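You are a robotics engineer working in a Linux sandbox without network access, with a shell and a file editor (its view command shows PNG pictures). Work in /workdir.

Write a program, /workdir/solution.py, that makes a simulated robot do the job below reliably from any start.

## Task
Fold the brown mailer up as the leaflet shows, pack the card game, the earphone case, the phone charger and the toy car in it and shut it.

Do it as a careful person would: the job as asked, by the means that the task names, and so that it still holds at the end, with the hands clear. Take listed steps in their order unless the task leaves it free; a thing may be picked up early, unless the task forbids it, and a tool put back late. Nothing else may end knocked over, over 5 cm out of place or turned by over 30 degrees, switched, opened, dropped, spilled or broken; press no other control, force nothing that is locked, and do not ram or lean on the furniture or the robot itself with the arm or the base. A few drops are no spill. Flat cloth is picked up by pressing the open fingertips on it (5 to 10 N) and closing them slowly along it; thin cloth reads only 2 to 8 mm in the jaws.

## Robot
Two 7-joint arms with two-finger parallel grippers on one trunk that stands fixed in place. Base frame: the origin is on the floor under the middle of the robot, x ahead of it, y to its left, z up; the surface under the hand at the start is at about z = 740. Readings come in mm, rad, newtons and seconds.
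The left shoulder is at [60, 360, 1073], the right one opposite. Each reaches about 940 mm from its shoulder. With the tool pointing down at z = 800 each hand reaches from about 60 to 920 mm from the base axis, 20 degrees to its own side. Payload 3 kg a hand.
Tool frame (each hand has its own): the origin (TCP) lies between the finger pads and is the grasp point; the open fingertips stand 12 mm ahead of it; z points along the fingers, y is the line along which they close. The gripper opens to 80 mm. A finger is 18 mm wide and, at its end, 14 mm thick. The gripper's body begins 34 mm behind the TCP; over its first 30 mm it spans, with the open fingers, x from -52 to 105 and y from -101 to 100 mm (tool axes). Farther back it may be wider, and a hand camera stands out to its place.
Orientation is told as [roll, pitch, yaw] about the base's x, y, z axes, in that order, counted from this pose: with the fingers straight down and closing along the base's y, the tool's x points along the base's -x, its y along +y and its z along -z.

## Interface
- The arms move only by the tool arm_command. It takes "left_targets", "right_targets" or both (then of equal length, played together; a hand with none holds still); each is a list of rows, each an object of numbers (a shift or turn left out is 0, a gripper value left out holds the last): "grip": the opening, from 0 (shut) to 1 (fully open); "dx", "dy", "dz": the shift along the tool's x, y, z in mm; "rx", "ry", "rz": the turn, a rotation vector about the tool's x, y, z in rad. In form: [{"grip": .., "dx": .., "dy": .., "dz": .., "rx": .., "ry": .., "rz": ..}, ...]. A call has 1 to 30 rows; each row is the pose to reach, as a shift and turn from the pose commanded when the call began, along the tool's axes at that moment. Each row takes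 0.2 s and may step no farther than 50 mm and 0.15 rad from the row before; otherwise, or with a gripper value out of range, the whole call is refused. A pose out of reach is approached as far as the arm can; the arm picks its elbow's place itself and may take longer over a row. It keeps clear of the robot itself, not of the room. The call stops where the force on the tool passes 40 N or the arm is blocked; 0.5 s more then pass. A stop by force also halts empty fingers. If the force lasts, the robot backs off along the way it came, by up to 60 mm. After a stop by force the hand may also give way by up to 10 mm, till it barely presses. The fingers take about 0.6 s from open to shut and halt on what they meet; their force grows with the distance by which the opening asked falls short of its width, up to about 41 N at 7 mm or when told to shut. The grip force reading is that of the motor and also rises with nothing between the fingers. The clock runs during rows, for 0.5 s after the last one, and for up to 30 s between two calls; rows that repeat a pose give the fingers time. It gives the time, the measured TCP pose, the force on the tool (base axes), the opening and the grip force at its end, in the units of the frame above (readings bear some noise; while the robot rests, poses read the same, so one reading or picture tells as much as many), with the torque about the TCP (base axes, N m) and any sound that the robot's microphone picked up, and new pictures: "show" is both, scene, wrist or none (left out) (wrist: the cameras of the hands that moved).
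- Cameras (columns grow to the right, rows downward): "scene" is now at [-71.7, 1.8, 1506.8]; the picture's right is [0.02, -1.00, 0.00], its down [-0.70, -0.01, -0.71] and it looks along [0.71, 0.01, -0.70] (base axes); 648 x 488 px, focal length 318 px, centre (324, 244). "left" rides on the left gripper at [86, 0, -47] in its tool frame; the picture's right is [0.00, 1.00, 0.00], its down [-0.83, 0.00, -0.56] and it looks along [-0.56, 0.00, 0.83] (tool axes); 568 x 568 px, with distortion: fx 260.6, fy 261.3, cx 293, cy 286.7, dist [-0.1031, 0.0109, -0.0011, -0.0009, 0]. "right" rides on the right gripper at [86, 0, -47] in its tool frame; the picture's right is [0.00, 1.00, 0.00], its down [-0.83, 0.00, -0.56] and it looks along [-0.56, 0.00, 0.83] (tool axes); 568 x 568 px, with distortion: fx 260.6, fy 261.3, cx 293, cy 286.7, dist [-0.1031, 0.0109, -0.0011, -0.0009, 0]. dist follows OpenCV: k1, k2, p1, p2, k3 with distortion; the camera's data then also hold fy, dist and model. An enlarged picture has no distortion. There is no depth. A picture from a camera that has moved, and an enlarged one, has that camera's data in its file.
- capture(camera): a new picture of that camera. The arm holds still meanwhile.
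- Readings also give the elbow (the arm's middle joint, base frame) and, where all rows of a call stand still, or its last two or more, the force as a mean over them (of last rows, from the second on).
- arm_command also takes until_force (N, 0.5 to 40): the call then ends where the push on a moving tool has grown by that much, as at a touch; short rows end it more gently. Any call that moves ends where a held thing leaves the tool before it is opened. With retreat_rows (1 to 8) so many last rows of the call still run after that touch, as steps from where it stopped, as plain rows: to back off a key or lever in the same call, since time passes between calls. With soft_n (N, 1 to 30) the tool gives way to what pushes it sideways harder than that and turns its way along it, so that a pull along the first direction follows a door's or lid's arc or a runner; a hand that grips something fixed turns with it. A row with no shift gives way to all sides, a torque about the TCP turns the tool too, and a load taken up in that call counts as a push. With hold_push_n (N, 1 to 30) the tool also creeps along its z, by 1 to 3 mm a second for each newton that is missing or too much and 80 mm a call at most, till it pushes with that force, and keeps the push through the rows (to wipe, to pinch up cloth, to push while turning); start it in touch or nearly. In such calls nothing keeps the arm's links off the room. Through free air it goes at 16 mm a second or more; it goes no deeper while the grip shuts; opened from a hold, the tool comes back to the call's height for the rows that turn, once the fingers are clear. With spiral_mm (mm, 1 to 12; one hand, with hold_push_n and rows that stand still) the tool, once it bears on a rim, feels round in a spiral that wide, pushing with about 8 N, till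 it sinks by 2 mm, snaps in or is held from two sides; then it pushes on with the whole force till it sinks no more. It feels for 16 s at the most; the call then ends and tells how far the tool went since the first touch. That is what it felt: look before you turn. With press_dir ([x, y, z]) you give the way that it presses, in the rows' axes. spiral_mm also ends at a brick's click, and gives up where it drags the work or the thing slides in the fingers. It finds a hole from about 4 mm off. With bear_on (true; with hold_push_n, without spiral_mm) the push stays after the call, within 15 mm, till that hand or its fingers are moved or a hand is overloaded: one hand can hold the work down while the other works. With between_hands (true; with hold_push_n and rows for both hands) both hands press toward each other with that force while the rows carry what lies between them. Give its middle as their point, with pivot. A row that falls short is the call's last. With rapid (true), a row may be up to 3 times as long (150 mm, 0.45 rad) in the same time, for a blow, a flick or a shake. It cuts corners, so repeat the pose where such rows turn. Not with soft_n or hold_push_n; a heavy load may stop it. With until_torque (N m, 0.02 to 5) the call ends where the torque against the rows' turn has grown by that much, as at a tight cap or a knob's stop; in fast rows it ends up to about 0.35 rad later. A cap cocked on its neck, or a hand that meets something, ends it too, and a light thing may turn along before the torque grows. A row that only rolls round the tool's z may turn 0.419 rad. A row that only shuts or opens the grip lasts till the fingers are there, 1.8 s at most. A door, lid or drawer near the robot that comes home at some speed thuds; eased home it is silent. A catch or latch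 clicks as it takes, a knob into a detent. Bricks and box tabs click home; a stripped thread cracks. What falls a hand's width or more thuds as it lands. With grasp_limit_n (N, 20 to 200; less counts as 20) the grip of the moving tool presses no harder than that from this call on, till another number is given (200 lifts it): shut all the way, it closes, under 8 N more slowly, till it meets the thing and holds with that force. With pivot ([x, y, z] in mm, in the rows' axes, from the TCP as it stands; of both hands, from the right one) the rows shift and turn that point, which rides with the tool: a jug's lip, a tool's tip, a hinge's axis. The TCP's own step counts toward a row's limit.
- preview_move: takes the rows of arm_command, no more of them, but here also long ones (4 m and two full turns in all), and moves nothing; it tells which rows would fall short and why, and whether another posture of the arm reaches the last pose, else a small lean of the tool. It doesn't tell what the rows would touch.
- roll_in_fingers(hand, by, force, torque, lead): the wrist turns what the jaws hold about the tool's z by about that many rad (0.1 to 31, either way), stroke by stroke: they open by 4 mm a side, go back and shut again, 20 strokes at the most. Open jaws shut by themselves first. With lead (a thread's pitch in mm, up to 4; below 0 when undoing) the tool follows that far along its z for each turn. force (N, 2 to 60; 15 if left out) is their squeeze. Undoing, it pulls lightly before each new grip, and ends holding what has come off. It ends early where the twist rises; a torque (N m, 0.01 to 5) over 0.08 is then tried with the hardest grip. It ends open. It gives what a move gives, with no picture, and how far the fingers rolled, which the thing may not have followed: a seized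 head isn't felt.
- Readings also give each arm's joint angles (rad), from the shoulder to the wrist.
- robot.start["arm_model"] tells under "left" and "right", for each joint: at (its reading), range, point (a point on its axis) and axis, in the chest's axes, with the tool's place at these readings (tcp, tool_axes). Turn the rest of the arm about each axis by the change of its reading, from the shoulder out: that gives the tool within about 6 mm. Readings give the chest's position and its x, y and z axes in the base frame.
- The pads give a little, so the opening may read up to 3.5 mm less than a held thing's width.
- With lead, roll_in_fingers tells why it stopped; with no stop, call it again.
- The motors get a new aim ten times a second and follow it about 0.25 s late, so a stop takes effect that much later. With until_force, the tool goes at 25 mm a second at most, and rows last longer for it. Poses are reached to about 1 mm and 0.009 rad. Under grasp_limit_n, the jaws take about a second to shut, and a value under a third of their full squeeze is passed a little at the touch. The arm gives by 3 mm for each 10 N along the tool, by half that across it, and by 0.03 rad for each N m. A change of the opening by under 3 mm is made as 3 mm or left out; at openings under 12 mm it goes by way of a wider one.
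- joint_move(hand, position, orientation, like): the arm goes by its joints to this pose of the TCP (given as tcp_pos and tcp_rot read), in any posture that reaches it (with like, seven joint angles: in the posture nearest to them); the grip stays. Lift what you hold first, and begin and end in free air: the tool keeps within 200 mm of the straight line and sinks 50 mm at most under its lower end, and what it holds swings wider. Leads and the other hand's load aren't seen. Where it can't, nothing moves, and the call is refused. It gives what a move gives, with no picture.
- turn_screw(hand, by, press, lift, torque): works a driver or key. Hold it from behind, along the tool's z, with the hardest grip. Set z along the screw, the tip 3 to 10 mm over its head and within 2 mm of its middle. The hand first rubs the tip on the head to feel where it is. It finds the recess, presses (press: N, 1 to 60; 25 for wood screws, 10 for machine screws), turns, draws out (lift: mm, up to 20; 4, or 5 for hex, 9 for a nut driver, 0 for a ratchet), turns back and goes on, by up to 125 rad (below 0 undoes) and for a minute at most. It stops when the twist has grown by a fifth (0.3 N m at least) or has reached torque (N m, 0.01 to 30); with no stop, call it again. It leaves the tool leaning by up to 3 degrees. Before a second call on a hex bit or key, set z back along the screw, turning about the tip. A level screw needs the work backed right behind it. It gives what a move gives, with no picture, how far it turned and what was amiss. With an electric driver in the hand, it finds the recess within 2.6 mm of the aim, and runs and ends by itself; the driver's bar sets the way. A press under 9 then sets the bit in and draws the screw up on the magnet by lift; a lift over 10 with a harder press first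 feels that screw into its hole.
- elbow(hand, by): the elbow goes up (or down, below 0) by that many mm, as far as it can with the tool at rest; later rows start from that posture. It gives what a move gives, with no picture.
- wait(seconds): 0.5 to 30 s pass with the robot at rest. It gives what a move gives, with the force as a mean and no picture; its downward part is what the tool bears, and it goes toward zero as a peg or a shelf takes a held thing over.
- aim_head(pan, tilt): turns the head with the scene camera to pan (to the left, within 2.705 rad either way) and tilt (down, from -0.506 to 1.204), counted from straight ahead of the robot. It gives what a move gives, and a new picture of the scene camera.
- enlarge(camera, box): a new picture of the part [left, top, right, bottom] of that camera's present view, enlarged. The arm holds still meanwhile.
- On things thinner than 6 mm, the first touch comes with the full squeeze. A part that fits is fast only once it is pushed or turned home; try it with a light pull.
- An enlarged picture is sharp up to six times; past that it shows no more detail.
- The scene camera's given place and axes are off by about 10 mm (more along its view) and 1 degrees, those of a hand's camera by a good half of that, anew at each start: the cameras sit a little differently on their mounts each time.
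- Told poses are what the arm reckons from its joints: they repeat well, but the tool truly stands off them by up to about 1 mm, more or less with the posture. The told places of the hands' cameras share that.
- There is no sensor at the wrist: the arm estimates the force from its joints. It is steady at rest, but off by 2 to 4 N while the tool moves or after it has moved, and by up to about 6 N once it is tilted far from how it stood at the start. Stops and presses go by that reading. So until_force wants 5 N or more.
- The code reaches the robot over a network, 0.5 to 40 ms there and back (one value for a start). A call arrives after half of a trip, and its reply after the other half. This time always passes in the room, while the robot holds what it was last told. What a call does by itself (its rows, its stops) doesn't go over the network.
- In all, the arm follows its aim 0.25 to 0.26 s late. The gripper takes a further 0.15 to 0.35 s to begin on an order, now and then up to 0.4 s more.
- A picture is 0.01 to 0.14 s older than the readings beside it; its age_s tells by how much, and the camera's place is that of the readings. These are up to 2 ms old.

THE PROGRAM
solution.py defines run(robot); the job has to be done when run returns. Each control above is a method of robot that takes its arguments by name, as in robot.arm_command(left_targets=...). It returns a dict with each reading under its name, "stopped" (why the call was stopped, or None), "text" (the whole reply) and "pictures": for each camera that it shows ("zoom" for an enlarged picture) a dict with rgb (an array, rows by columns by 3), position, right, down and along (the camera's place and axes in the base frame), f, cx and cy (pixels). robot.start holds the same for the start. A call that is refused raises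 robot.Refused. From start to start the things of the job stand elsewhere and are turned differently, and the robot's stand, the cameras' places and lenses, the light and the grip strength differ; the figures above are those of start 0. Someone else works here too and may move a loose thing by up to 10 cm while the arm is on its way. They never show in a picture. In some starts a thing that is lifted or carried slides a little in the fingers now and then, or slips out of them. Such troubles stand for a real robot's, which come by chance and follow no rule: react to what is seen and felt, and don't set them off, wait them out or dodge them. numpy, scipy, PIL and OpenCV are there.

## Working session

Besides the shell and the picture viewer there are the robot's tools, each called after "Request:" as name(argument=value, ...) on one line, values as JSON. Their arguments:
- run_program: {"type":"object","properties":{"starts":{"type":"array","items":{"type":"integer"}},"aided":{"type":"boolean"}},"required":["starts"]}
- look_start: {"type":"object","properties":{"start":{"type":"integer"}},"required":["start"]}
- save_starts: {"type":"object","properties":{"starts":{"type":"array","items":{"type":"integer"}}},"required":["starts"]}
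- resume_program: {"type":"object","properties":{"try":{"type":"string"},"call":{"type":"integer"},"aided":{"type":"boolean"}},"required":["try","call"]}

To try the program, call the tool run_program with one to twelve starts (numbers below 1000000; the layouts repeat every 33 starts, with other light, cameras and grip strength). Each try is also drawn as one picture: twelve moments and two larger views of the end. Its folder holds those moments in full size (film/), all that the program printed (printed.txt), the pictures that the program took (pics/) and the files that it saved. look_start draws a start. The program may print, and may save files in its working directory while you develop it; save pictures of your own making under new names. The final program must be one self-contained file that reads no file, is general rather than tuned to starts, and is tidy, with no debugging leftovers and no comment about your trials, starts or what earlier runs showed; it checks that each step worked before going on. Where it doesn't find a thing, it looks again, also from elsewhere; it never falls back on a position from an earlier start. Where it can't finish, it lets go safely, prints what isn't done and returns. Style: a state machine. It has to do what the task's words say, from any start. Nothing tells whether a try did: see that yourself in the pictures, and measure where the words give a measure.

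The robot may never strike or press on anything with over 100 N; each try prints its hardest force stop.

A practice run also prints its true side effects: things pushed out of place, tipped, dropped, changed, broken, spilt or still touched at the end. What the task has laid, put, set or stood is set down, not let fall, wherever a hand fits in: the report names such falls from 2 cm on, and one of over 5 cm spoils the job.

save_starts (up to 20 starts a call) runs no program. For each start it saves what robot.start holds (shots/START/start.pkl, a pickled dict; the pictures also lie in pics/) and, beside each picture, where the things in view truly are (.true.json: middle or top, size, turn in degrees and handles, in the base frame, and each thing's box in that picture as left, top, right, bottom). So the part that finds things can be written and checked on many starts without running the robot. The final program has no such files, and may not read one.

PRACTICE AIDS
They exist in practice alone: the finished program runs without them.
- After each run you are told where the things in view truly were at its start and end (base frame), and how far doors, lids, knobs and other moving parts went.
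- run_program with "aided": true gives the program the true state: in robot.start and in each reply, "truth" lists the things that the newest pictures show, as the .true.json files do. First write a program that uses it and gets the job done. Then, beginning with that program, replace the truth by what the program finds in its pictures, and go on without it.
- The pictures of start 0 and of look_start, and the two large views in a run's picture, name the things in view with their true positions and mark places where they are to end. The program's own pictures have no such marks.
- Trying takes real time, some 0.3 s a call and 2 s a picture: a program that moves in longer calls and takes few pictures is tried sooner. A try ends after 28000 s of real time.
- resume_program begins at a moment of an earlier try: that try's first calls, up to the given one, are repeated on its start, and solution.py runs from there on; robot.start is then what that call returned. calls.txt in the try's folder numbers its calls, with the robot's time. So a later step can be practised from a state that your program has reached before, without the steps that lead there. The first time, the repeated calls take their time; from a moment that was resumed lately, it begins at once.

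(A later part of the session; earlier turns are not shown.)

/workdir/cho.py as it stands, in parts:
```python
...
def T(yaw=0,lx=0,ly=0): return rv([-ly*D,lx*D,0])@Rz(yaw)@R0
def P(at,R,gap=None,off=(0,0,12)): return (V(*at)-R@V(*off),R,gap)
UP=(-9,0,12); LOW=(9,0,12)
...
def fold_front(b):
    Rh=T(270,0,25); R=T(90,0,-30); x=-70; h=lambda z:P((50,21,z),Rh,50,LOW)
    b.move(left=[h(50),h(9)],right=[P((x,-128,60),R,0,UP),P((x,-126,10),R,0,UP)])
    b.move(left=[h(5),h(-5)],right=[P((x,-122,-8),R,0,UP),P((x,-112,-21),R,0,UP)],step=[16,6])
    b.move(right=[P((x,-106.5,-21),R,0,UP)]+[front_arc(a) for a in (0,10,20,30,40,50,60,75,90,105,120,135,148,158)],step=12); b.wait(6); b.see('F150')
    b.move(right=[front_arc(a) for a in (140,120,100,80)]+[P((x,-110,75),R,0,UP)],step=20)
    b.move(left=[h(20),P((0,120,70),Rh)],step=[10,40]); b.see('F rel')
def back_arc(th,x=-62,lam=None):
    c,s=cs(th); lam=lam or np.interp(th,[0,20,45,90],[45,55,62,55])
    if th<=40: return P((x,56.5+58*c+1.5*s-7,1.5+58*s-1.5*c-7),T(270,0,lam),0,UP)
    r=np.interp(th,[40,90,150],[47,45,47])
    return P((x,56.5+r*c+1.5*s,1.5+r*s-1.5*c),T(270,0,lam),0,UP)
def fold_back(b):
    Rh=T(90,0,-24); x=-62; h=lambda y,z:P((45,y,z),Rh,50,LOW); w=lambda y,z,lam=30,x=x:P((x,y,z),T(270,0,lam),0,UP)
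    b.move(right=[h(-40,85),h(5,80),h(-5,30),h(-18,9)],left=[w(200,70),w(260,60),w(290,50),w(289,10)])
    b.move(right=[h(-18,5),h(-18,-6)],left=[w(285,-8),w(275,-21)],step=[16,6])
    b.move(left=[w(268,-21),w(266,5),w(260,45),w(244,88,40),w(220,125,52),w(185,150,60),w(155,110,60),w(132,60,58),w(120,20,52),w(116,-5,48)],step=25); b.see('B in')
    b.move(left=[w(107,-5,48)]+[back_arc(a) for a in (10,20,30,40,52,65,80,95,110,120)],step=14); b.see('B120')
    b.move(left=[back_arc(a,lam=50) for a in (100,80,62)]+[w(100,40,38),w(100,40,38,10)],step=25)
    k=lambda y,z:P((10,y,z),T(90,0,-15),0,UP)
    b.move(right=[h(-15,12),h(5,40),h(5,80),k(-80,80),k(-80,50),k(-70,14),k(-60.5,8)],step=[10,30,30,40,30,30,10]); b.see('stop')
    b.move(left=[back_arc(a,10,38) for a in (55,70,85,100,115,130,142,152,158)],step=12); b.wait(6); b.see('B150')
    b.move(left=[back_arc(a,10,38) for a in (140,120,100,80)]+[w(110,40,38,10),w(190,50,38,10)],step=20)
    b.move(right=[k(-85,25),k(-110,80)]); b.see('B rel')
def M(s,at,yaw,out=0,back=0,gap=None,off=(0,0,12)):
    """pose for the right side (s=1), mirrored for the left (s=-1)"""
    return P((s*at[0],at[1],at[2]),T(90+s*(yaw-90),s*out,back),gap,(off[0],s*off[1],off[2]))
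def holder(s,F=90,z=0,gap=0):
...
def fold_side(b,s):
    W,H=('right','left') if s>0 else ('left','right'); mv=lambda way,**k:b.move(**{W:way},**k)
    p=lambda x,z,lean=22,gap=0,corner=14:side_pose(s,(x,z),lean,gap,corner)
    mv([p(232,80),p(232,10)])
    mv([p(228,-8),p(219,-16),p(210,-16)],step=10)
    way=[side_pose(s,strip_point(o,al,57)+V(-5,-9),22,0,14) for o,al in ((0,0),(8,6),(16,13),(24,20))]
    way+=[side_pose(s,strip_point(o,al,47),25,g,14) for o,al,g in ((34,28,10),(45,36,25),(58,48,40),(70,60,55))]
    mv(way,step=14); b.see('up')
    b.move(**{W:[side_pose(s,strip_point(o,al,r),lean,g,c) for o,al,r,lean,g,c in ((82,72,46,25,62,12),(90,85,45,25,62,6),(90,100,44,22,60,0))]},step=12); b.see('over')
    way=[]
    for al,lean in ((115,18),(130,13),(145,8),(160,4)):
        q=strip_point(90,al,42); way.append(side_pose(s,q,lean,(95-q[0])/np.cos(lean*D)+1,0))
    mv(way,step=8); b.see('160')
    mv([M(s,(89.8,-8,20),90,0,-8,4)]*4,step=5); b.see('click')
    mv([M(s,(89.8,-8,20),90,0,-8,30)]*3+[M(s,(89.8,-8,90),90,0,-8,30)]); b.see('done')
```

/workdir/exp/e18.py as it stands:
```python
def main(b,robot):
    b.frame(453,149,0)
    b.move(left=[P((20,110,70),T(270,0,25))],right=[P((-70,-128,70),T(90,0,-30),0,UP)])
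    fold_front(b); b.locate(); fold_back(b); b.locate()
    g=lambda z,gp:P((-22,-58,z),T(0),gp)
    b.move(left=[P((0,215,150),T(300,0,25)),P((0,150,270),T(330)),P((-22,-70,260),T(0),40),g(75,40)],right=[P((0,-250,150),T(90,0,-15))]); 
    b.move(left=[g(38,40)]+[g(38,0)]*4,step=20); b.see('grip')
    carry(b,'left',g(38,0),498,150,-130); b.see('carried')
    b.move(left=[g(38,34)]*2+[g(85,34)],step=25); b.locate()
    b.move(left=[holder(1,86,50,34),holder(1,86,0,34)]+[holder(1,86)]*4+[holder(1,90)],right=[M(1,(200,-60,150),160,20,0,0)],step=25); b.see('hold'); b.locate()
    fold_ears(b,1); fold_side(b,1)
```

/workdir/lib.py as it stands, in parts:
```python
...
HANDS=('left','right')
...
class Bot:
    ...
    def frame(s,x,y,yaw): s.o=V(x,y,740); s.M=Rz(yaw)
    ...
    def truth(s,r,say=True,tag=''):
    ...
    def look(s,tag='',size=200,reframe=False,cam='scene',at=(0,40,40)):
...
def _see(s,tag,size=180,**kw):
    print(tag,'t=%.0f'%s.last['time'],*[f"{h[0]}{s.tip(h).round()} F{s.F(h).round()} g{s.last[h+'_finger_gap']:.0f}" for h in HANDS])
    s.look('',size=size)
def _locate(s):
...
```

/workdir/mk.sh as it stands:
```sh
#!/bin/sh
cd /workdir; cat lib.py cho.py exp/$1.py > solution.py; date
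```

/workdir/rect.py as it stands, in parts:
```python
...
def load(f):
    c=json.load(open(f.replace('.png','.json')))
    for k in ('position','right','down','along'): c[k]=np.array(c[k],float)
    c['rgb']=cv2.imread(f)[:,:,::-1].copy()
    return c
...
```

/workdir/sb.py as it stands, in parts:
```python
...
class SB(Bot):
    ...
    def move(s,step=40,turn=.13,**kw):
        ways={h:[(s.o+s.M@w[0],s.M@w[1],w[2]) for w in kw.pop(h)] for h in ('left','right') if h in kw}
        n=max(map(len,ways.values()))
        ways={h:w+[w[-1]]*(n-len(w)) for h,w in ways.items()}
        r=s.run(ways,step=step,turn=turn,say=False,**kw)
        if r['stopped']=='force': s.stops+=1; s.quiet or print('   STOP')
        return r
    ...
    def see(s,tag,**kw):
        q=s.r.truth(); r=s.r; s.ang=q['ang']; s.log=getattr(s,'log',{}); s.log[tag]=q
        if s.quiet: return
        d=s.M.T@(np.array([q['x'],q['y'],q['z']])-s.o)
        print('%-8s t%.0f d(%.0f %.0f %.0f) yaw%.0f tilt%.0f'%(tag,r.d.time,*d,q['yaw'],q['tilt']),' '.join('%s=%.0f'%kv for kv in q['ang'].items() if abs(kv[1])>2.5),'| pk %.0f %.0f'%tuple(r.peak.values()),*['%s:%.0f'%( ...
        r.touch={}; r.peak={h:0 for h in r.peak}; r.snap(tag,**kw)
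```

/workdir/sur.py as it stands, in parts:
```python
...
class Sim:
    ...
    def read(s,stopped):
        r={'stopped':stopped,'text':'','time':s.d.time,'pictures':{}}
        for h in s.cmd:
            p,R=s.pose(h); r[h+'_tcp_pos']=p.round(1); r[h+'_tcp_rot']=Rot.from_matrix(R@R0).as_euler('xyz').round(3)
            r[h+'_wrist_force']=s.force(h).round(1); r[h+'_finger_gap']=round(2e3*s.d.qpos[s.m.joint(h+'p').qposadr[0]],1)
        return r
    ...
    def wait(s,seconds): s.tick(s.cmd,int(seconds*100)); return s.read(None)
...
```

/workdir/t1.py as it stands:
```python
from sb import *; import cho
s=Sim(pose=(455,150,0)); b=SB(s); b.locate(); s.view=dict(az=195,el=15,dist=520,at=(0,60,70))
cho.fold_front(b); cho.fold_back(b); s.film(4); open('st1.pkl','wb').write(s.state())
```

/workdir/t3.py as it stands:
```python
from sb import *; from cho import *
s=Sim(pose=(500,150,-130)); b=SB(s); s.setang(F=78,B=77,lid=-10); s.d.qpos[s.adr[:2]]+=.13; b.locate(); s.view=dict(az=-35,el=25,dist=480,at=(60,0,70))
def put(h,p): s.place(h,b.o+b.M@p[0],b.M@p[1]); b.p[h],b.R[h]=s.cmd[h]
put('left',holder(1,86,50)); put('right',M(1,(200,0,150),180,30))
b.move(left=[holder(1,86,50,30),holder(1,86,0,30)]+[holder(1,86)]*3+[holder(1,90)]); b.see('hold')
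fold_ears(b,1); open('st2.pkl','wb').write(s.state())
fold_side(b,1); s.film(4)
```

View /workdir/start0/pics/000_scene.png

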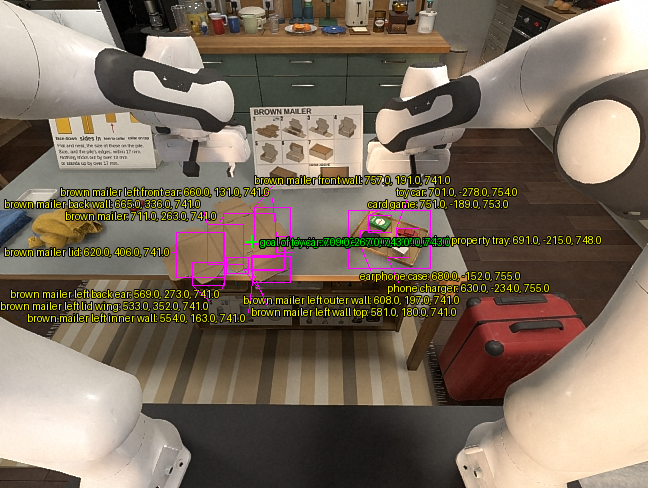

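View /workdir/runs/028_start3/film.png

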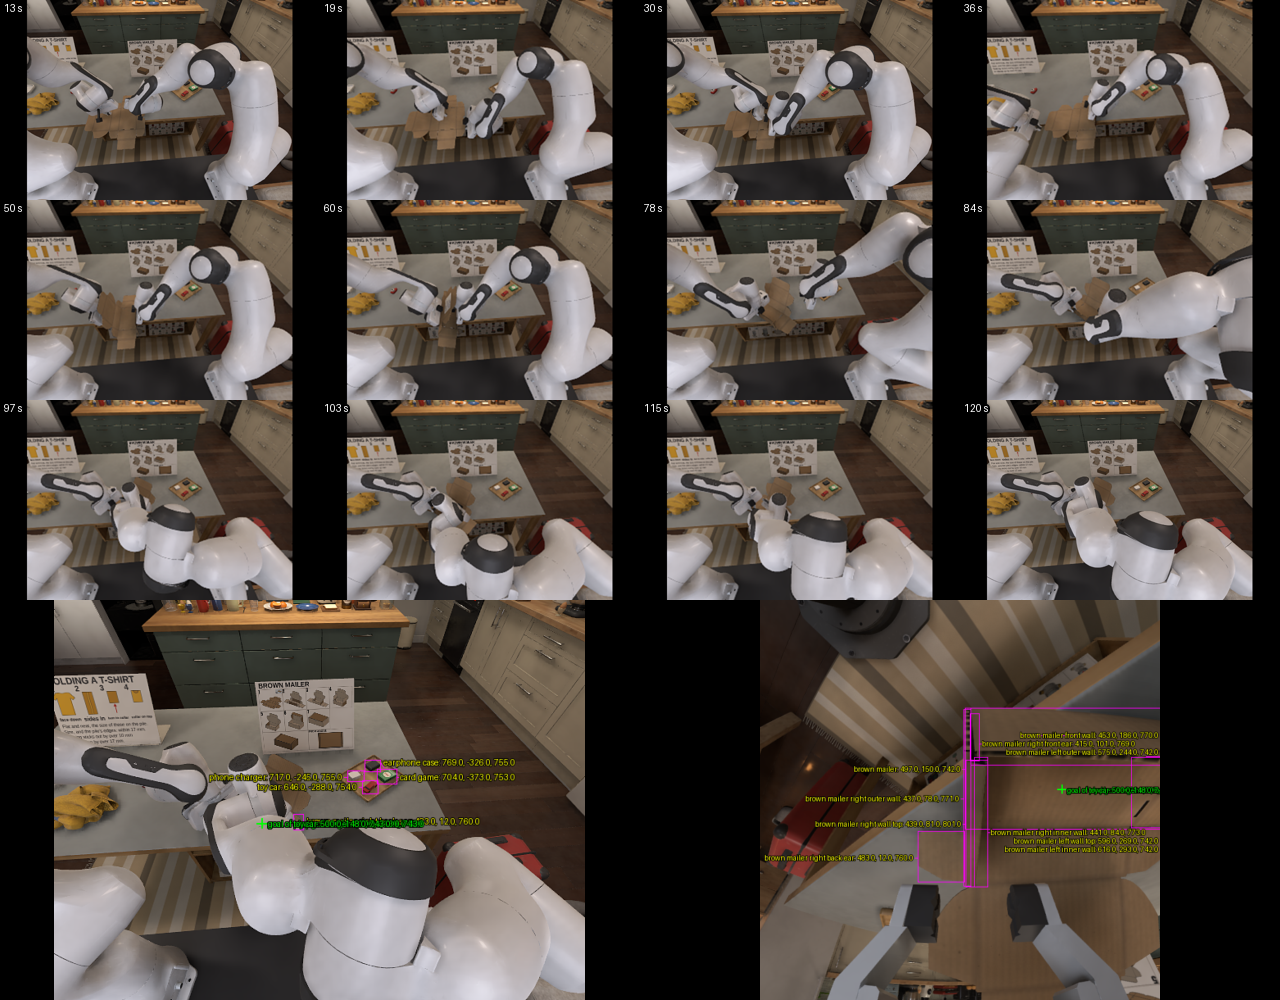

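```bash
cd /workdir && ls pics | head -50; ls runs/003_start0/pics; cat shots/3/pics/000_scene.true.json | head -c 5000
```

```text
leaf.png
m.png
mont.png
000_left.json
000_left.png
000_right.json
000_right.png
000_scene.json
000_scene.png
002_zoom.json
002_zoom.png
003_zoom.json
003_zoom.png
004_zoom.json
004_zoom.png
005_zoom.json
005_zoom.png
006_zoom.json
006_zoom.png
011_zoom.json
011_zoom.png
015_zoom.json
015_zoom.png
018_zoom.json
018_zoom.png
022_zoom.json
022_zoom.png
026_zoom.json
026_zoom.png
029_zoom.json
029_zoom.png
030_scene.json
030_scene.png
031_right.json
031_right.png
{"time_s": 0.0, "things": [{"name": "brown mailer", "centre": [608.0, 56.0, 741.0], "size": [186.0, 113.0, 3.0], "yaw": 3.0, "tilt": 0, "foot_top_z": [740.0, 743.0], "box": [261, 223, 301, 271]}, {"name": "card game", "centre": [704.0, -373.0, 753.0], "size": [45.0, 68.0, 17.0], "yaw": -151.0, "tilt": 0, "foot_top_z": [745.0, 762.0], "box": [394, 206, 418, 224]}, {"name": "brown mailer inside", "top": [608.0, 60.0, 743.0], "size": [142.0, 86.0], "yaw": 3.0}, {"name": "earphone case", "centre": [769.0, -326.0, 755.0], "size": [58.0, 44.0, 20.0], "yaw": -60.0, "tilt": 0, "foot_top_z": [745.0, 765.0], "box": [379, 195, 398, 209]}, {"name": "phone charger", "centre": [717.0, -245.0, 755.0], "size": [64.0, 36.0, 20.0], "yaw": -66.0, "tilt": 0, "foot_top_z": [745.0, 765.0], "box": [358, 208, 378, 221]}, {"name": "toy car", "centre": [646.0, -288.0, 754.0], "size": [70.0, 30.0, 19.0], "yaw": -50.0, "tilt": 0, "foot_top_z": [745.0, 764.0], "box": [376, 220, 395, 236]}, {"name": "brown mailer back wall", "centre": [603.0, 142.0, 741.0], "moves": "turns", "axis": [1.0, 0.06, 0.0], "pivot": [605.0, 113.0, 741.0], "now": -0.0, "shut_open": [90.0, 0.0], "box": [243, 227, 263, 273]}, {"name": "brown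 mailer lid", "centre": [598.0, 225.0, 741.0], "moves": "turns", "axis": [1.0, 0.06, 0.0], "pivot": [601.0, 171.0, 741.0], "now": -0.0, "shut_open": [90.0, 0.0], "box": [205, 230, 244, 275]}, {"name": "brown mailer left back ear", "centre": [488.0, 133.0, 741.0], "handles": [[469.0, 128.0, 741.0]], "moves": "turns", "axis": [-0.06, 1.0, 0.0], "pivot": [513.0, 137.0, 741.0], "now": 0.0, "shut_open": [90.0, 0.0], "box": [244, 270, 262, 287]}, {"name": "brown mailer right back ear", "centre": [718.0, 147.0, 741.0], "handles": [[737.0, 144.0, 741.0]], "moves": "turns", "axis": [0.06, -1.0, 0.0], "pivot": [693.0, 148.0, 741.0], "now": 0.0, "shut_open": [90.0, 0.0], "box": [244, 216, 261, 228]}, {"name": "brown mailer left outer wall", "centre": [486.0, 49.0, 741.0], "moves": "turns", "axis": [-0.06, 1.0, 0.0], "pivot": [515.0, 51.0, 741.0], "now": -0.0, "shut_open": [90.0, 0.0], "box": [262, 267, 303, 288]}, {"name": "brown mailer right outer wall", "centre": [730.0, 64.0, 741.0], "moves": "turns", "axis": [0.06, -1.0, 0.0], "pivot": [701.0, 62.0, 741.0], "now": -0.0, "shut_open": [90.0, 0.0], "box": [261, 211, 296, 226]}, {"name": "brown mailer front wall", "centre": [613.0, -29.0, 741.0], "moves": "turns", "axis": [-1.0, -0.06, 0.0], "pivot": [611.0, 0.0, 741.0], "now": 0.0, "shut_open": [90.0, 0.0], "box": [295, 222, 320, 266]}, {"name": "brown mailer left lid wing", "centre": [495.0, 220.0, 741.0], "handles": [[474.0, 231.0, 741.0]], "moves": "turns", "axis": [-0.06, 1.0, 0.0], "pivot": [516.0, 219.0, 741.0], "now": 0.0, "shut_open": [90.0, 0.0], "box": [207, 270, 242, 288]}, {"name": "brown mailer right lid wing", "centre": [701.0, 233.0, 741.0], "handles": [[720.0, 245.0, 741.0]], "moves": "turns", "axis": [0.06, -1.0, 0.0], "pivot": [680.0, 229.0, 741.0], "now": 0.0, "shut_open":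 [90.0, 0.0], "box": [212, 221, 243, 233]}, {"name": "brown mailer left wall top", "centre": [453.0, 47.0, 741.0], "moves": "turns", "axis": [-0.06, 1.0, 0.0], "pivot": [457.0, 47.0, 741.0], "now": -0.0, "shut_open": [90.0, 0.0], "box": [264, 283, 302, 289]}]}
```

View /workdir/pics/leaf.png

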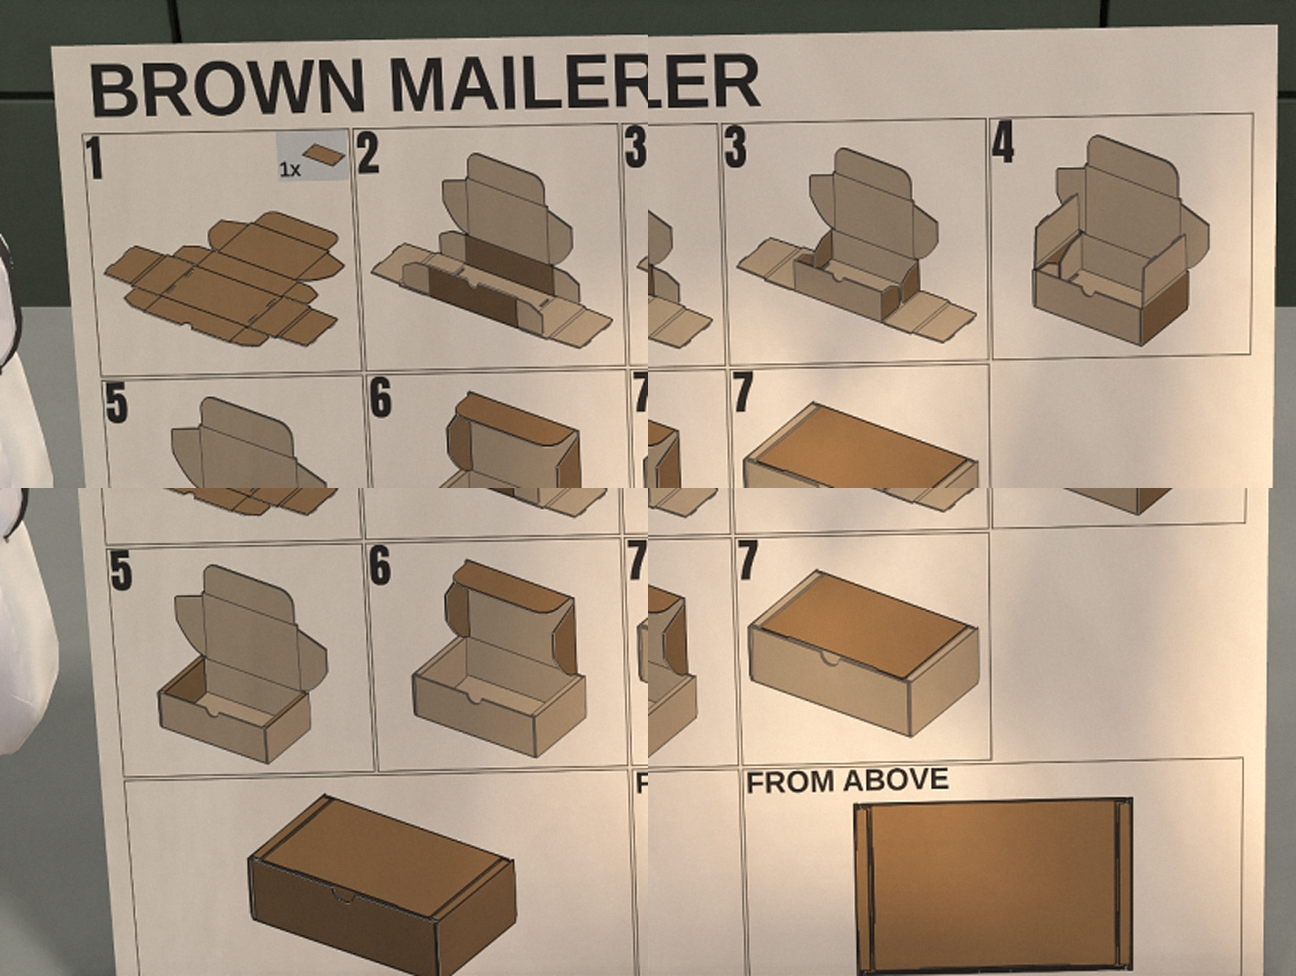

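View /workdir/runs/003_start0/pics/003_zoom.png

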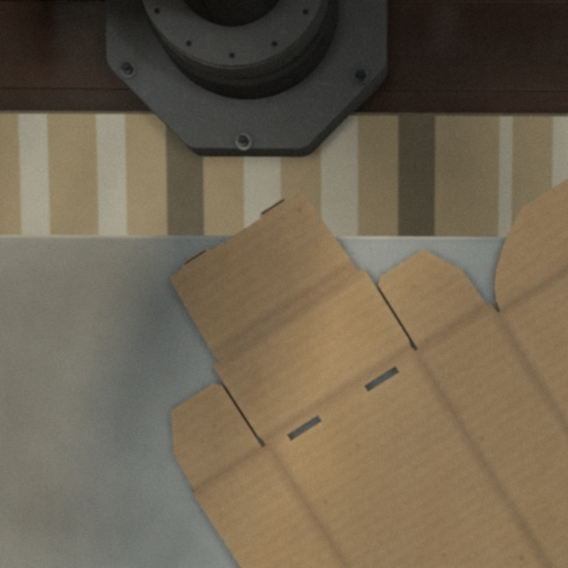

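```bash
cd /workdir && python - <<'E'
import re
s=open('cho.py').read()
a=s.index('def fold_back(b):'); e=s.index('def M(s,')
new='''def fold_back(b):
    x=-62; h=lambda y,z,l=24:P((45,y,z),T(90,0,-l),50,LOW); w=lambda y,z,lam=30,x=x:P((x,y,z),T(270,0,lam),0,UP)
    b.move(right=[h(-40,85),h(5,80),h(-5,30),h(-18,9)],left=[w(200,70),w(260,60),w(290,50),w(289,10)])
    b.move(right=[h(-18,5),h(-18,-6)],left=[w(285,-8),w(275,-21)],step=[16,6])
    b.move(left=[w(268,-21),w(266,5),w(260,45),w(244,88,40),w(220,125,52),w(185,150,60),w(155,110,60),w(132,60,58),w(120,20,52),w(116,-5,48)],step=25); b.see('B in')
    b.move(left=[w(107,-5,48)]+[back_arc(a) for a in (10,20,30,40,52,65,80)],step=14)
    b.move(left=[back_arc(*a) for a in ((92,-52,52),(105,-38,46),(118,-22,41),(130,-8,38),(137,-5,37))],right=[h(-18,-6,l) for l in (26,28,30,32,33)],step=12); b.see('B135')
    b.move(left=[back_arc(a,-5,36) for a in (139,143,147,150)],right=[h(-17,10,33),h(-12,30,33),h(-12,55,33),h(-25,75,33)],step=12); b.see('B145')
    k=lambda y,z,l=35:P((10,y,z),T(90,0,-l),0,LOW)
    b.move(right=[k(-50,90),k(-30,115),k(-10,125),k(6,128)],step=20); b.wait(2); b.see('lid')
    k=lambda y,z:P((10,y,z),T(90,0,-15),0,UP)
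    b.move(right=[k(-90,110),k(-85,50),k(-72,14),k(-62,8)],step=[30,30,30,10]); b.see('stop')
    b.move(left=[back_arc(a,-5,38) for a in (140,120,100,80)]+[w(110,40,38,-5),w(190,50,38,-5)],step=20)
    b.move(right=[k(-85,25),k(-110,80)]); b.see('B rel')
'''
s=s[:a]+new+s[e:]
s=s.replace('(0,10,20,30,40,50,60,75,90,105,120,135,148,158)','(0,10,20,30,40,50,60,75,90,105,120,135,147)')
open('cho.py','w').write(s)
E
time python t1.py
```

```text
F150     t15 d(-1 2 1) yaw-1 tilt0 F=140 LFe=-3 | pk 23 6
F rel    t18 d(-1 2 2) yaw-1 tilt0 F=80 LFe=-3 | pk 23 10
B in     t27 d(-1 2 1) yaw-1 tilt0 F=80 B=30 lid=31 tuck=4 LFe=-3 | pk 5 26 L.box>tuck:4 L.box>lid:4
B135     t31 d(-0 2 1) yaw-1 tilt0 F=74 B=134 lid=-26 tuck=4 LFe=-3 | pk 26 26 L.box>lid:3 L.cam>table:16 R.pilot>tuck:1 R.palm>F:1 R.box>lid:5
B145     t33 d(2 -2 1) yaw-0 tilt0 F=73 B=140 lid=-44 tuck=4 LFe=-3 | pk 18 25 R.palm>F:1 R.box>lid:3 R.box>tuck:1
lid      t38 d(2 -3 1) yaw-0 tilt0 F=73 B=140 lid=-57 tuck=-7 LFe=-3 | pk 19 2 R.box>tuck:1 L.box>lid:1
   STOP
stop     t40 d(2 -1 1) yaw0 tilt0 F=72 B=141 lid=24 tuck=-100 LFe=-3 LBe=-4 RBe=-3 Rt=3 | pk 23 48 R.box>tuck:13
B rel    t44 d(1 40 22) yaw0 tilt22 F=73 B=104 lid=48 tuck=-43 LFe=-3 LBe=-4 RBe=-3 Rt=3 | pk 17 3 R.box>tuck:3
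real	0m15.512s
user	0m15.329s
sys	0m0.180s
```

View /workdir/pics/m.png

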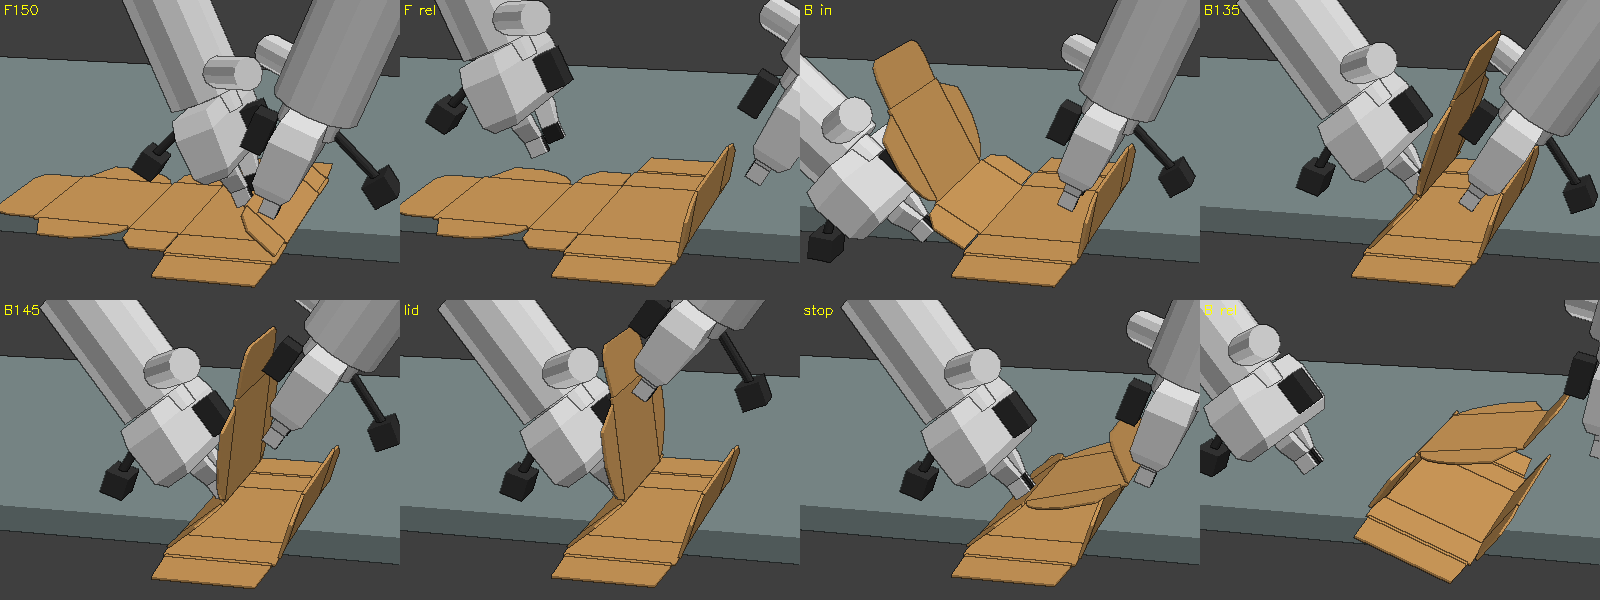

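```bash
cd /workdir && python - <<'E'
s=open('cho.py').read()
a=s.index('    b.move(left=[back_arc(*a) for a in ((92'); e=s.index('def M(s,')
new='''    b.move(left=[back_arc(*a) for a in ((92,-60,49),(105,-50,42),(118,-30,39),(128,-12,38),(136,-5,37))],right=[h(-18,-6,l) for l in (25,26,27,28,29)],step=12); b.see('B135')
    b.move(left=[back_arc(a,-5,36) for a in (138,142,147,152)],right=[h(-16,10,29),h(-10,30,30),h(-8,55,32),h(-4,80,35)],step=12); b.see('B145')
    b.move(right=[h(6,90,38)],step=20); b.wait(3); b.see('lid')
    b.move(left=[back_arc(a,-5,36) for a in (152,146,140,137,135)],right=[h(-8,55,32),h(-12,30,29),h(-15,10,28),h(-16,4,28),h(-16,-5,28)],step=[25,25,20,10,6]); b.see('stop')
    b.move(left=[back_arc(a,-5,38) for a in (120,100,85,72)]+[w(110,40,38,-5),w(190,50,38,-5)],step=20)
    b.move(right=[h(-12,12,24),h(0,40,20),h(0,80,20),h(-60,110,20)],step=[10,30,30,40]); b.see('B rel')
'''
s=s[:a]+new+s[e:]
open('cho.py','w').write(s)
E
time python t1.py
```

```text
F150     t15 d(-1 2 1) yaw-1 tilt0 F=140 LFe=-3 | pk 23 6
F rel    t18 d(-1 2 2) yaw-1 tilt0 F=80 LFe=-3 | pk 23 10
B in     t27 d(-1 2 1) yaw-1 tilt0 F=80 B=30 lid=31 tuck=4 LFe=-3 | pk 5 26 L.box>tuck:4 L.box>lid:4
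B135     t31 d(-0 2 1) yaw-1 tilt0 F=79 B=132 lid=-30 tuck=4 LFe=-3 | pk 20 26 L.box>lid:3 R.pilot>tuck:2 R.box>lid:8 R.palm>F:0
B145     t34 d(2 -2 1) yaw-0 tilt0 F=78 B=141 lid=-54 LFe=-3 LBe=-3 | pk 19 25 R.palm>F:0 R.box>lid:4
lid      t37 d(2 -2 1) yaw0 tilt0 F=78 B=140 lid=-59 LFe=-3 | pk 23 4 R.box>tuck:0 L.box>lid:3
stop     t40 d(2 -3 1) yaw-0 tilt0 F=77 B=130 lid=-36 LFe=-3 LBe=-3 RBe=-3 | pk 22 24 L.box>lid:8 R.box>lid:2
B rel    t44 d(2 -3 1) yaw-0 tilt0 F=77 B=77 lid=-15 LFe=-3 LBe=-3 RBe=-3 | pk 5 23 R.box>lid:1 L.box>lid:1 L.pilot>tuck:0
real	0m12.681s
user	0m12.536s
sys	0m0.152s
```

```bash
cd /workdir && python - <<'E'
s=open('cho.py').read()
s=s.replace("for a in (138,142,147,152)],right","for a in (139,144,150,156)],right").replace("b.move(right=[h(6,90,38)],step=20)","b.move(right=[h(0,88,36)],step=20)").replace("for a in (152,146,140,137,135)]","for a in (155,148,141,137,135)]")
s=s.replace("""    mv([M(s,(89.8,-8,20),90,0,-8,30)]*3+[M(s,(89.8,-8,90),90,0,-8,30)]); b.see('done')""",
"""    q=lambda z,g,y=-8:M(s,(89.8,y,z),90,0,-8,g)
    mv([q(22,26)]*3+[q(76,26,-16),q(76,0,-4),q(68,0,-4)]); b.see('free')
    mv([q(58,0,-4),q(52,0,-4)],step=4); b.see('press')
    mv([q(70,0,-4),q(100,0,-4)],step=[10,30]); b.see('done')""")
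open('cho.py','w').write(s)
s=open('lib.py').read()
s=s.replace("""    s.look('',size=size)""","""    if getattr(s,'joints',0): print('    ',*[f"{h[0]} q{np.array(s.last[h+'_joint angles']).round(1)} el{np.array(s.last[h+'_elbow']).round()}" for h in HANDS])
    s.look('',size=size)""")
open('lib.py','w').write(s)
s=open('exp/e18.py').read()
s=s.replace("b.frame(453,149,0)","b.frame(453,149,0); b.joints=1; print(list(robot.start))")
s+="""    print(b.last['text'])
    b.move(right=[M(1,(20,-8,120),0+90,0,-8,60)]); r=robot.enlarge(camera='right',box=[100,100,468,468]); b.truth(r)
    r=robot.enlarge(camera='left',box=[0,0,568,568]); b.truth(r)
"""
open('exp/e19.py','w').write(s)
E
python t1.py | tail -5; python t3.py | tail -7; ./mk.sh e19; python -c "
import pickle;d=pickle.load(open('shots/3/start.pkl','rb'));print(list(d))"
```

```text
B135     t31 d(-0 2 1) yaw-1 tilt0 F=79 B=132 lid=-30 tuck=4 LFe=-3 | pk 20 26 L.box>lid:3 R.pilot>tuck:2 R.box>lid:8 R.palm>F:0
B145     t34 d(2 -3 1) yaw-0 tilt0 F=78 B=141 lid=-55 tuck=3 LFe=-3 LBe=-3 RBe=-3 | pk 27 25 R.palm>F:0 R.box>lid:3 R.box>tuck:1
lid      t37 d(2 -4 1) yaw-0 tilt0 F=77 B=141 lid=-59 tuck=3 LFe=-3 LBe=-3 RBe=-3 Rt=3 | pk 31 5 L.box>lid:1
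stop     t40 d(2 -4 1) yaw-0 tilt0 F=77 B=129 lid=-35 tuck=3 LFe=-3 LBe=-3 RBe=-3 Rt=3 | pk 28 17 L.box>lid:1 R.box>lid:3
B rel    t44 d(2 -4 1) yaw-0 tilt0 F=77 B=77 lid=-15 tuck=3 LFe=-3 LBe=-3 RBe=-3 Rt=3 | pk 5 23 R.box>lid:1 L.box>lid:1 L.pilot>tuck:0
up       t29 d(2 2 1) yaw-130 tilt0 F=89 B=81 lid=-10 RFe=90 RBe=86 Ro=74 Rt=30 Ri=24 | pk 13 2
over     t31 d(2 3 1) yaw-130 tilt0 F=89 B=80 lid=-10 RFe=90 RBe=89 Ro=89 Rt=57 Ri=44 | pk 13 3
160      t32 d(-0 2 1) yaw-129 tilt0 F=89 B=81 lid=-10 RFe=90 RBe=89 Ro=88 Rt=66 Ri=92 | pk 14 17
click    t34 d(-1 2 1) yaw-129 tilt0 F=90 B=82 lid=-5 RFe=89 RBe=90 Ro=89 Rt=90 Ri=90 | pk 16 13 R
free     t35 d(-1 1 1) yaw-129 tilt0 F=91 B=82 lid=-3 RFe=89 RBe=89 Ro=89 Rt=89 Ri=90 | pk 20 0 R
press    t37 d(-1 1 1) yaw-128 tilt0 F=91 B=82 lid=-3 RFe=89 RBe=89 Ro=89 Rt=89 Ri=90 | pk 21 25 R
done     t38 d(-1 0 1) yaw-128 tilt0 F=91 B=82 lid=-3 RFe=89 RBe=89 Ro=90 Rt=89 Ri=90 | pk 22 28 R
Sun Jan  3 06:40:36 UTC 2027
['stopped', 'text', 'time', 'left_tcp_pos', 'left_tcp_rot', 'left_wrist_force', 'left_torque', 'left_finger_gap', 'left_grasp_force', 'left_joint angles', 'left_elbow', 'right_tcp_pos', 'right_tcp_rot', 'right_wrist_force', 'right_torque', 'right_finger_gap', 'right_grasp_force', 'right_joint angles', 'right_elbow', 'chest position', 'chest axes', 'head pan, tilt', 'pictures', 'arm_model']
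```

Request:
resume_program(try="024_start3", call=11, aided=true)

```text
start 3: the program ran to its end; ended at 120 s after 70 calls; force stops 0; side effects: parcel front is still touched; picture: runs/029_start3/film.png
truly, at the start (base frame, mm): brown mailer middle [608.0, 56.0, 741.0], turned 3.0 degrees; card game middle [704.0, -373.0, 753.0], turned -151.0 degrees; brown mailer inside top [608.0, 60.0, 743.0], turned 3.0 degrees; earphone case middle [769.0, -326.0, 755.0], turned -60.0 degrees; phone charger middle [717.0, -245.0, 755.0], turned -66.0 degrees; toy car middle [646.0, -288.0, 754.0], turned -50.0 degrees; brown mailer back wall middle [603.0, 142.0, 741.0], turned to -0.0 degrees (shut 90.0, open 0.0); brown mailer lid middle [598.0, 225.0, 741.0], turned to -0.0 degrees (shut 90.0, open 0.0); brown mailer left back ear middle [488.0, 133.0, 741.0], turned to 0.0 degrees (shut 90.0, open 0.0); brown mailer right back ear middle [718.0, 147.0, 741.0], turned to 0.0 degrees (shut 90.0, open 0.0); brown mailer left outer wall middle [486.0, 49.0, 741.0], turned to -0.0 degrees (shut 90.0, open 0.0); brown mailer right outer wall middle [730.0, 64.0, 741.0], turned to -0.0 degrees (shut 90.0, open 0.0); brown mailer front wall middle [613.0, -29.0, 741.0], turned to 0.0 degrees (shut 90.0, open 0.0); brown mailer left lid wing middle [495.0, 220.0, 741.0], turned to 0.0 degrees (shut 90.0, open 0.0); brown mailer right lid wing middle [701.0, 233.0, 741.0], turned to 0.0 degrees (shut 90.0, open 0.0); brown mailer left wall top middle [453.0, 47.0, 741.0], turned to -0.0 degrees (shut 90.0, open 0.0)
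truly, at the end (base frame, mm): brown mailer middle [498.0, 152.0, 742.0], turned -130.0 degrees; card game middle [704.0, -373.0, 753.0], turned -151.0 degrees; brown mailer inside top [501.0, 150.0, 744.0], turned -130.0 degrees; earphone case middle [769.0, -326.0, 755.0], turned -60.0 degrees; phone charger middle [717.0, -245.0, 755.0], turned -66.0 degrees; toy car middle [646.0, -288.0, 754.0], turned -50.0 degrees; brown mailer right inner wall middle [428.0, 69.0, 811.0], turned to 60.5 degrees (shut 90.0, open 0.0); brown mailer left front ear middle [528.0, 277.0, 769.0], turned to -0.6 degrees (shut 90.0, open 0.0); brown mailer right wall top middle [414.0, 52.0, 790.0], turned to 32.5 degrees (shut 90.0, open 0.0); brown mailer front wall middle [455.0, 189.0, 771.0], turned to 89.8 degrees (shut 90.0, open 0.0); brown mailer right front ear middle [415.0, 103.0, 770.0], turned to 88.5 degrees (shut 90.0, open 0.0); brown mailer right back ear middle [468.0, 56.0, 775.0], turned to 81.6 degrees (shut 90.0, open 0.0); brown mailer right outer wall middle [426.0, 67.0, 765.0], turned to 50.0 degrees (shut 90.0, open 0.0); brown mailer left outer wall middle [577.0, 246.0, 742.0], turned to 0.8 degrees (shut 90.0, open 0.0); brown mailer left wall top middle [597.0, 271.0, 742.0], turned to 0.0 degrees (shut 90.0, open 0.0); brown mailer right lid wing middle [515.0, 4.0, 839.0], turned to 0.1 degrees (shut 90.0, open 0.0)
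truly, parts that move: brown mailer back wall turns from 90 (shut) to 0 (open) degrees: -0 at the start, -0 to 143.9 on the way, 76.4 at the end; brown mailer lid turns from 90 (shut) to 0 (open) degrees: -0 at the start, -61.8 to 34 on the way, -29.1 at the end; brown mailer left back ear turns from 90 (shut) to 0 (open) degrees: 0 at the start, -17 to 0 on the way, -4.8 at the end; brown mailer right back ear turns from 90 (shut) to 0 (open) degrees: 0 at the start, -17 to 161.6 on the way, 81.6 at the end; brown mailer left outer wall turns from 90 (shut) to 0 (open) degrees: -0 at the start, -1.5 to 0.8 on the way, 0.8 at the end; brown mailer right outer wall turns from 90 (shut) to 0 (open) degrees: -0 at the start, -0 to 90.5 on the way, 50 at the end; brown mailer front wall turns from 90 (shut) to 0 (open) degrees: 0 at the start, 0 to 140.7 on the way, 89.8 at the end; brown mailer left lid wing turns from 90 (shut) to 0 (open) degrees: 0 at the start, 0 to 0 on the way, 0 at the end
TH  ([498.0, 153.0, 742.0], -130.0, 0) Lo=0 Lt=-0 Ro=90 Rt=45 Ri=116 F=90 B=76 LFe=-1 RFe=90 RBe=89
free t=116 l[-67. -56.  39.] F[-0.  1.  1.] g3 r[90. -4. 68.] F[ 1. -2.  1.] g0
     l q[-2.  -0.7  2.2  2.3  1.2  1.1 -2.9] el[ 220.  167. 1282.] r q[ 1.2  0.5 -0.3  2.1  0.   0.6  1.6] el[ 163. -155. 1306.]
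  TRUTH  ([498.0, 152.0, 742.0], -130.0, 0) Lo=1 Lt=0 Ro=57 Rt=39 Ri=74 F=90 LFe=-1 RFe=89 RBe=82 Rw=0
press t=117 l[-67. -56.  39.] F[-2.  1.  1.] g3 r[85. -4. 65.] F[-1.  0. 24.] g0
     l q[-2.  -0.7  2.2  2.3  1.2  1.1 -2.9] el[ 221.  167. 1281.] r q[ 1.2  0.5 -0.3  2.1  0.1  0.5  1.6] el[ 165. -153. 1303.]
  TRUTH  ([498.0, 152.0, 742.0], -130.0, 0) Lo=1 Lt=0 Ro=62 Rt=34 Ri=79 F=90 LFe=-1 RFe=89 RBe=92 Rw=0
   TXT ['right hand out of reach, approached as far as the arm can: row 3 (row 3: the arm would meet the other arm; short by 10.0 mm and 0.0 rad)']
done t=118 l[-67. -56.  39.] F[-0.  1.  1.] g3 r[90. -4. 90.] F[ 1. -1.  0.] g0
     l q[-2.  -0.7  2.2  2.3  1.1  1.1 -2.9] el[ 221.  167. 1282.] r q[ 1.2  0.5 -0.3  2.1  0.   0.6  1.6] el[ 158. -165. 1316.]
  TRUTH  ([498.0, 152.0, 742.0], -130.0, 0) Lo=1 Lt=0 Ro=50 Rt=32 Ri=61 F=90 LFe=-1 RFe=88 RBe=82 Rw=0
time: 118.5
left_tcp_pos: [501.3, 244.3, 790.4]
left_tcp_rot: [0.0, -0.431, -2.271]
left_wrist_force: [1.2, -0.7, 0.8]
left_torque: [-0.03, 0.1, 0.04]
left_finger_gap: 2.9
left_grasp_force: 36.7
left_joint angles: [-1.99, -0.714, 2.162, 2.276, 1.148, 1.114, -2.937]
left_elbow: [221.1, 166.9, 1282.1]
right_tcp_pos: [436.2, 87.5, 841.7]
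right_tcp_rot: [0.002, -0.141, -0.696]
right_wrist_force: [-1.4, 0.4, 0.2]
right_torque: [-0.03, -0.16, -0.03]
right_finger_gap: 0.0
right_grasp_force: 29.3
right_joint angles: [1.232, 0.483, -0.337, 2.089, 0.023, 0.597, 1.607]
right_elbow: [157.9, -164.9, 1316.1]
right hand out of reach, approached as far as the arm can: row 3 (row 3: the arm would meet the other arm; short by 10.0 mm and 0.0 rad)
right joints allow a turn about the tool's z of: [1.047, -0.175]
chest position: [-0.1, -0.1, 1072.9]
chest axes: [[1.0, 0.0, 0.0], [0.0, 1.0, 0.0], [0.0, 0.0, 1.0]]
head pan, tilt: [-0.087, 0.846]
   OFF right 75.7 0.003
   TXT ['right hand out of reach, approached as far as the arm can: row 1 (row 1: the arm would meet the other arm; short by 36.0 mm and 0.0 rad)']
  TRUTH  ([498.0, 152.0, 742.0], -130.0, 0) Lo=1 Lt=0 Ro=50 Rt=32 Ri=60 F=90 LFe=-1 RFe=88 RBe=82 Rw=0
  TRUTH  ([498.0, 152.0, 742.0], -130.0, 0) Lo=1 Lt=0 Ro=50 Rt=32 Ri=60 F=90 LFe=-1 RFe=88 RBe=82 Rw=0
```

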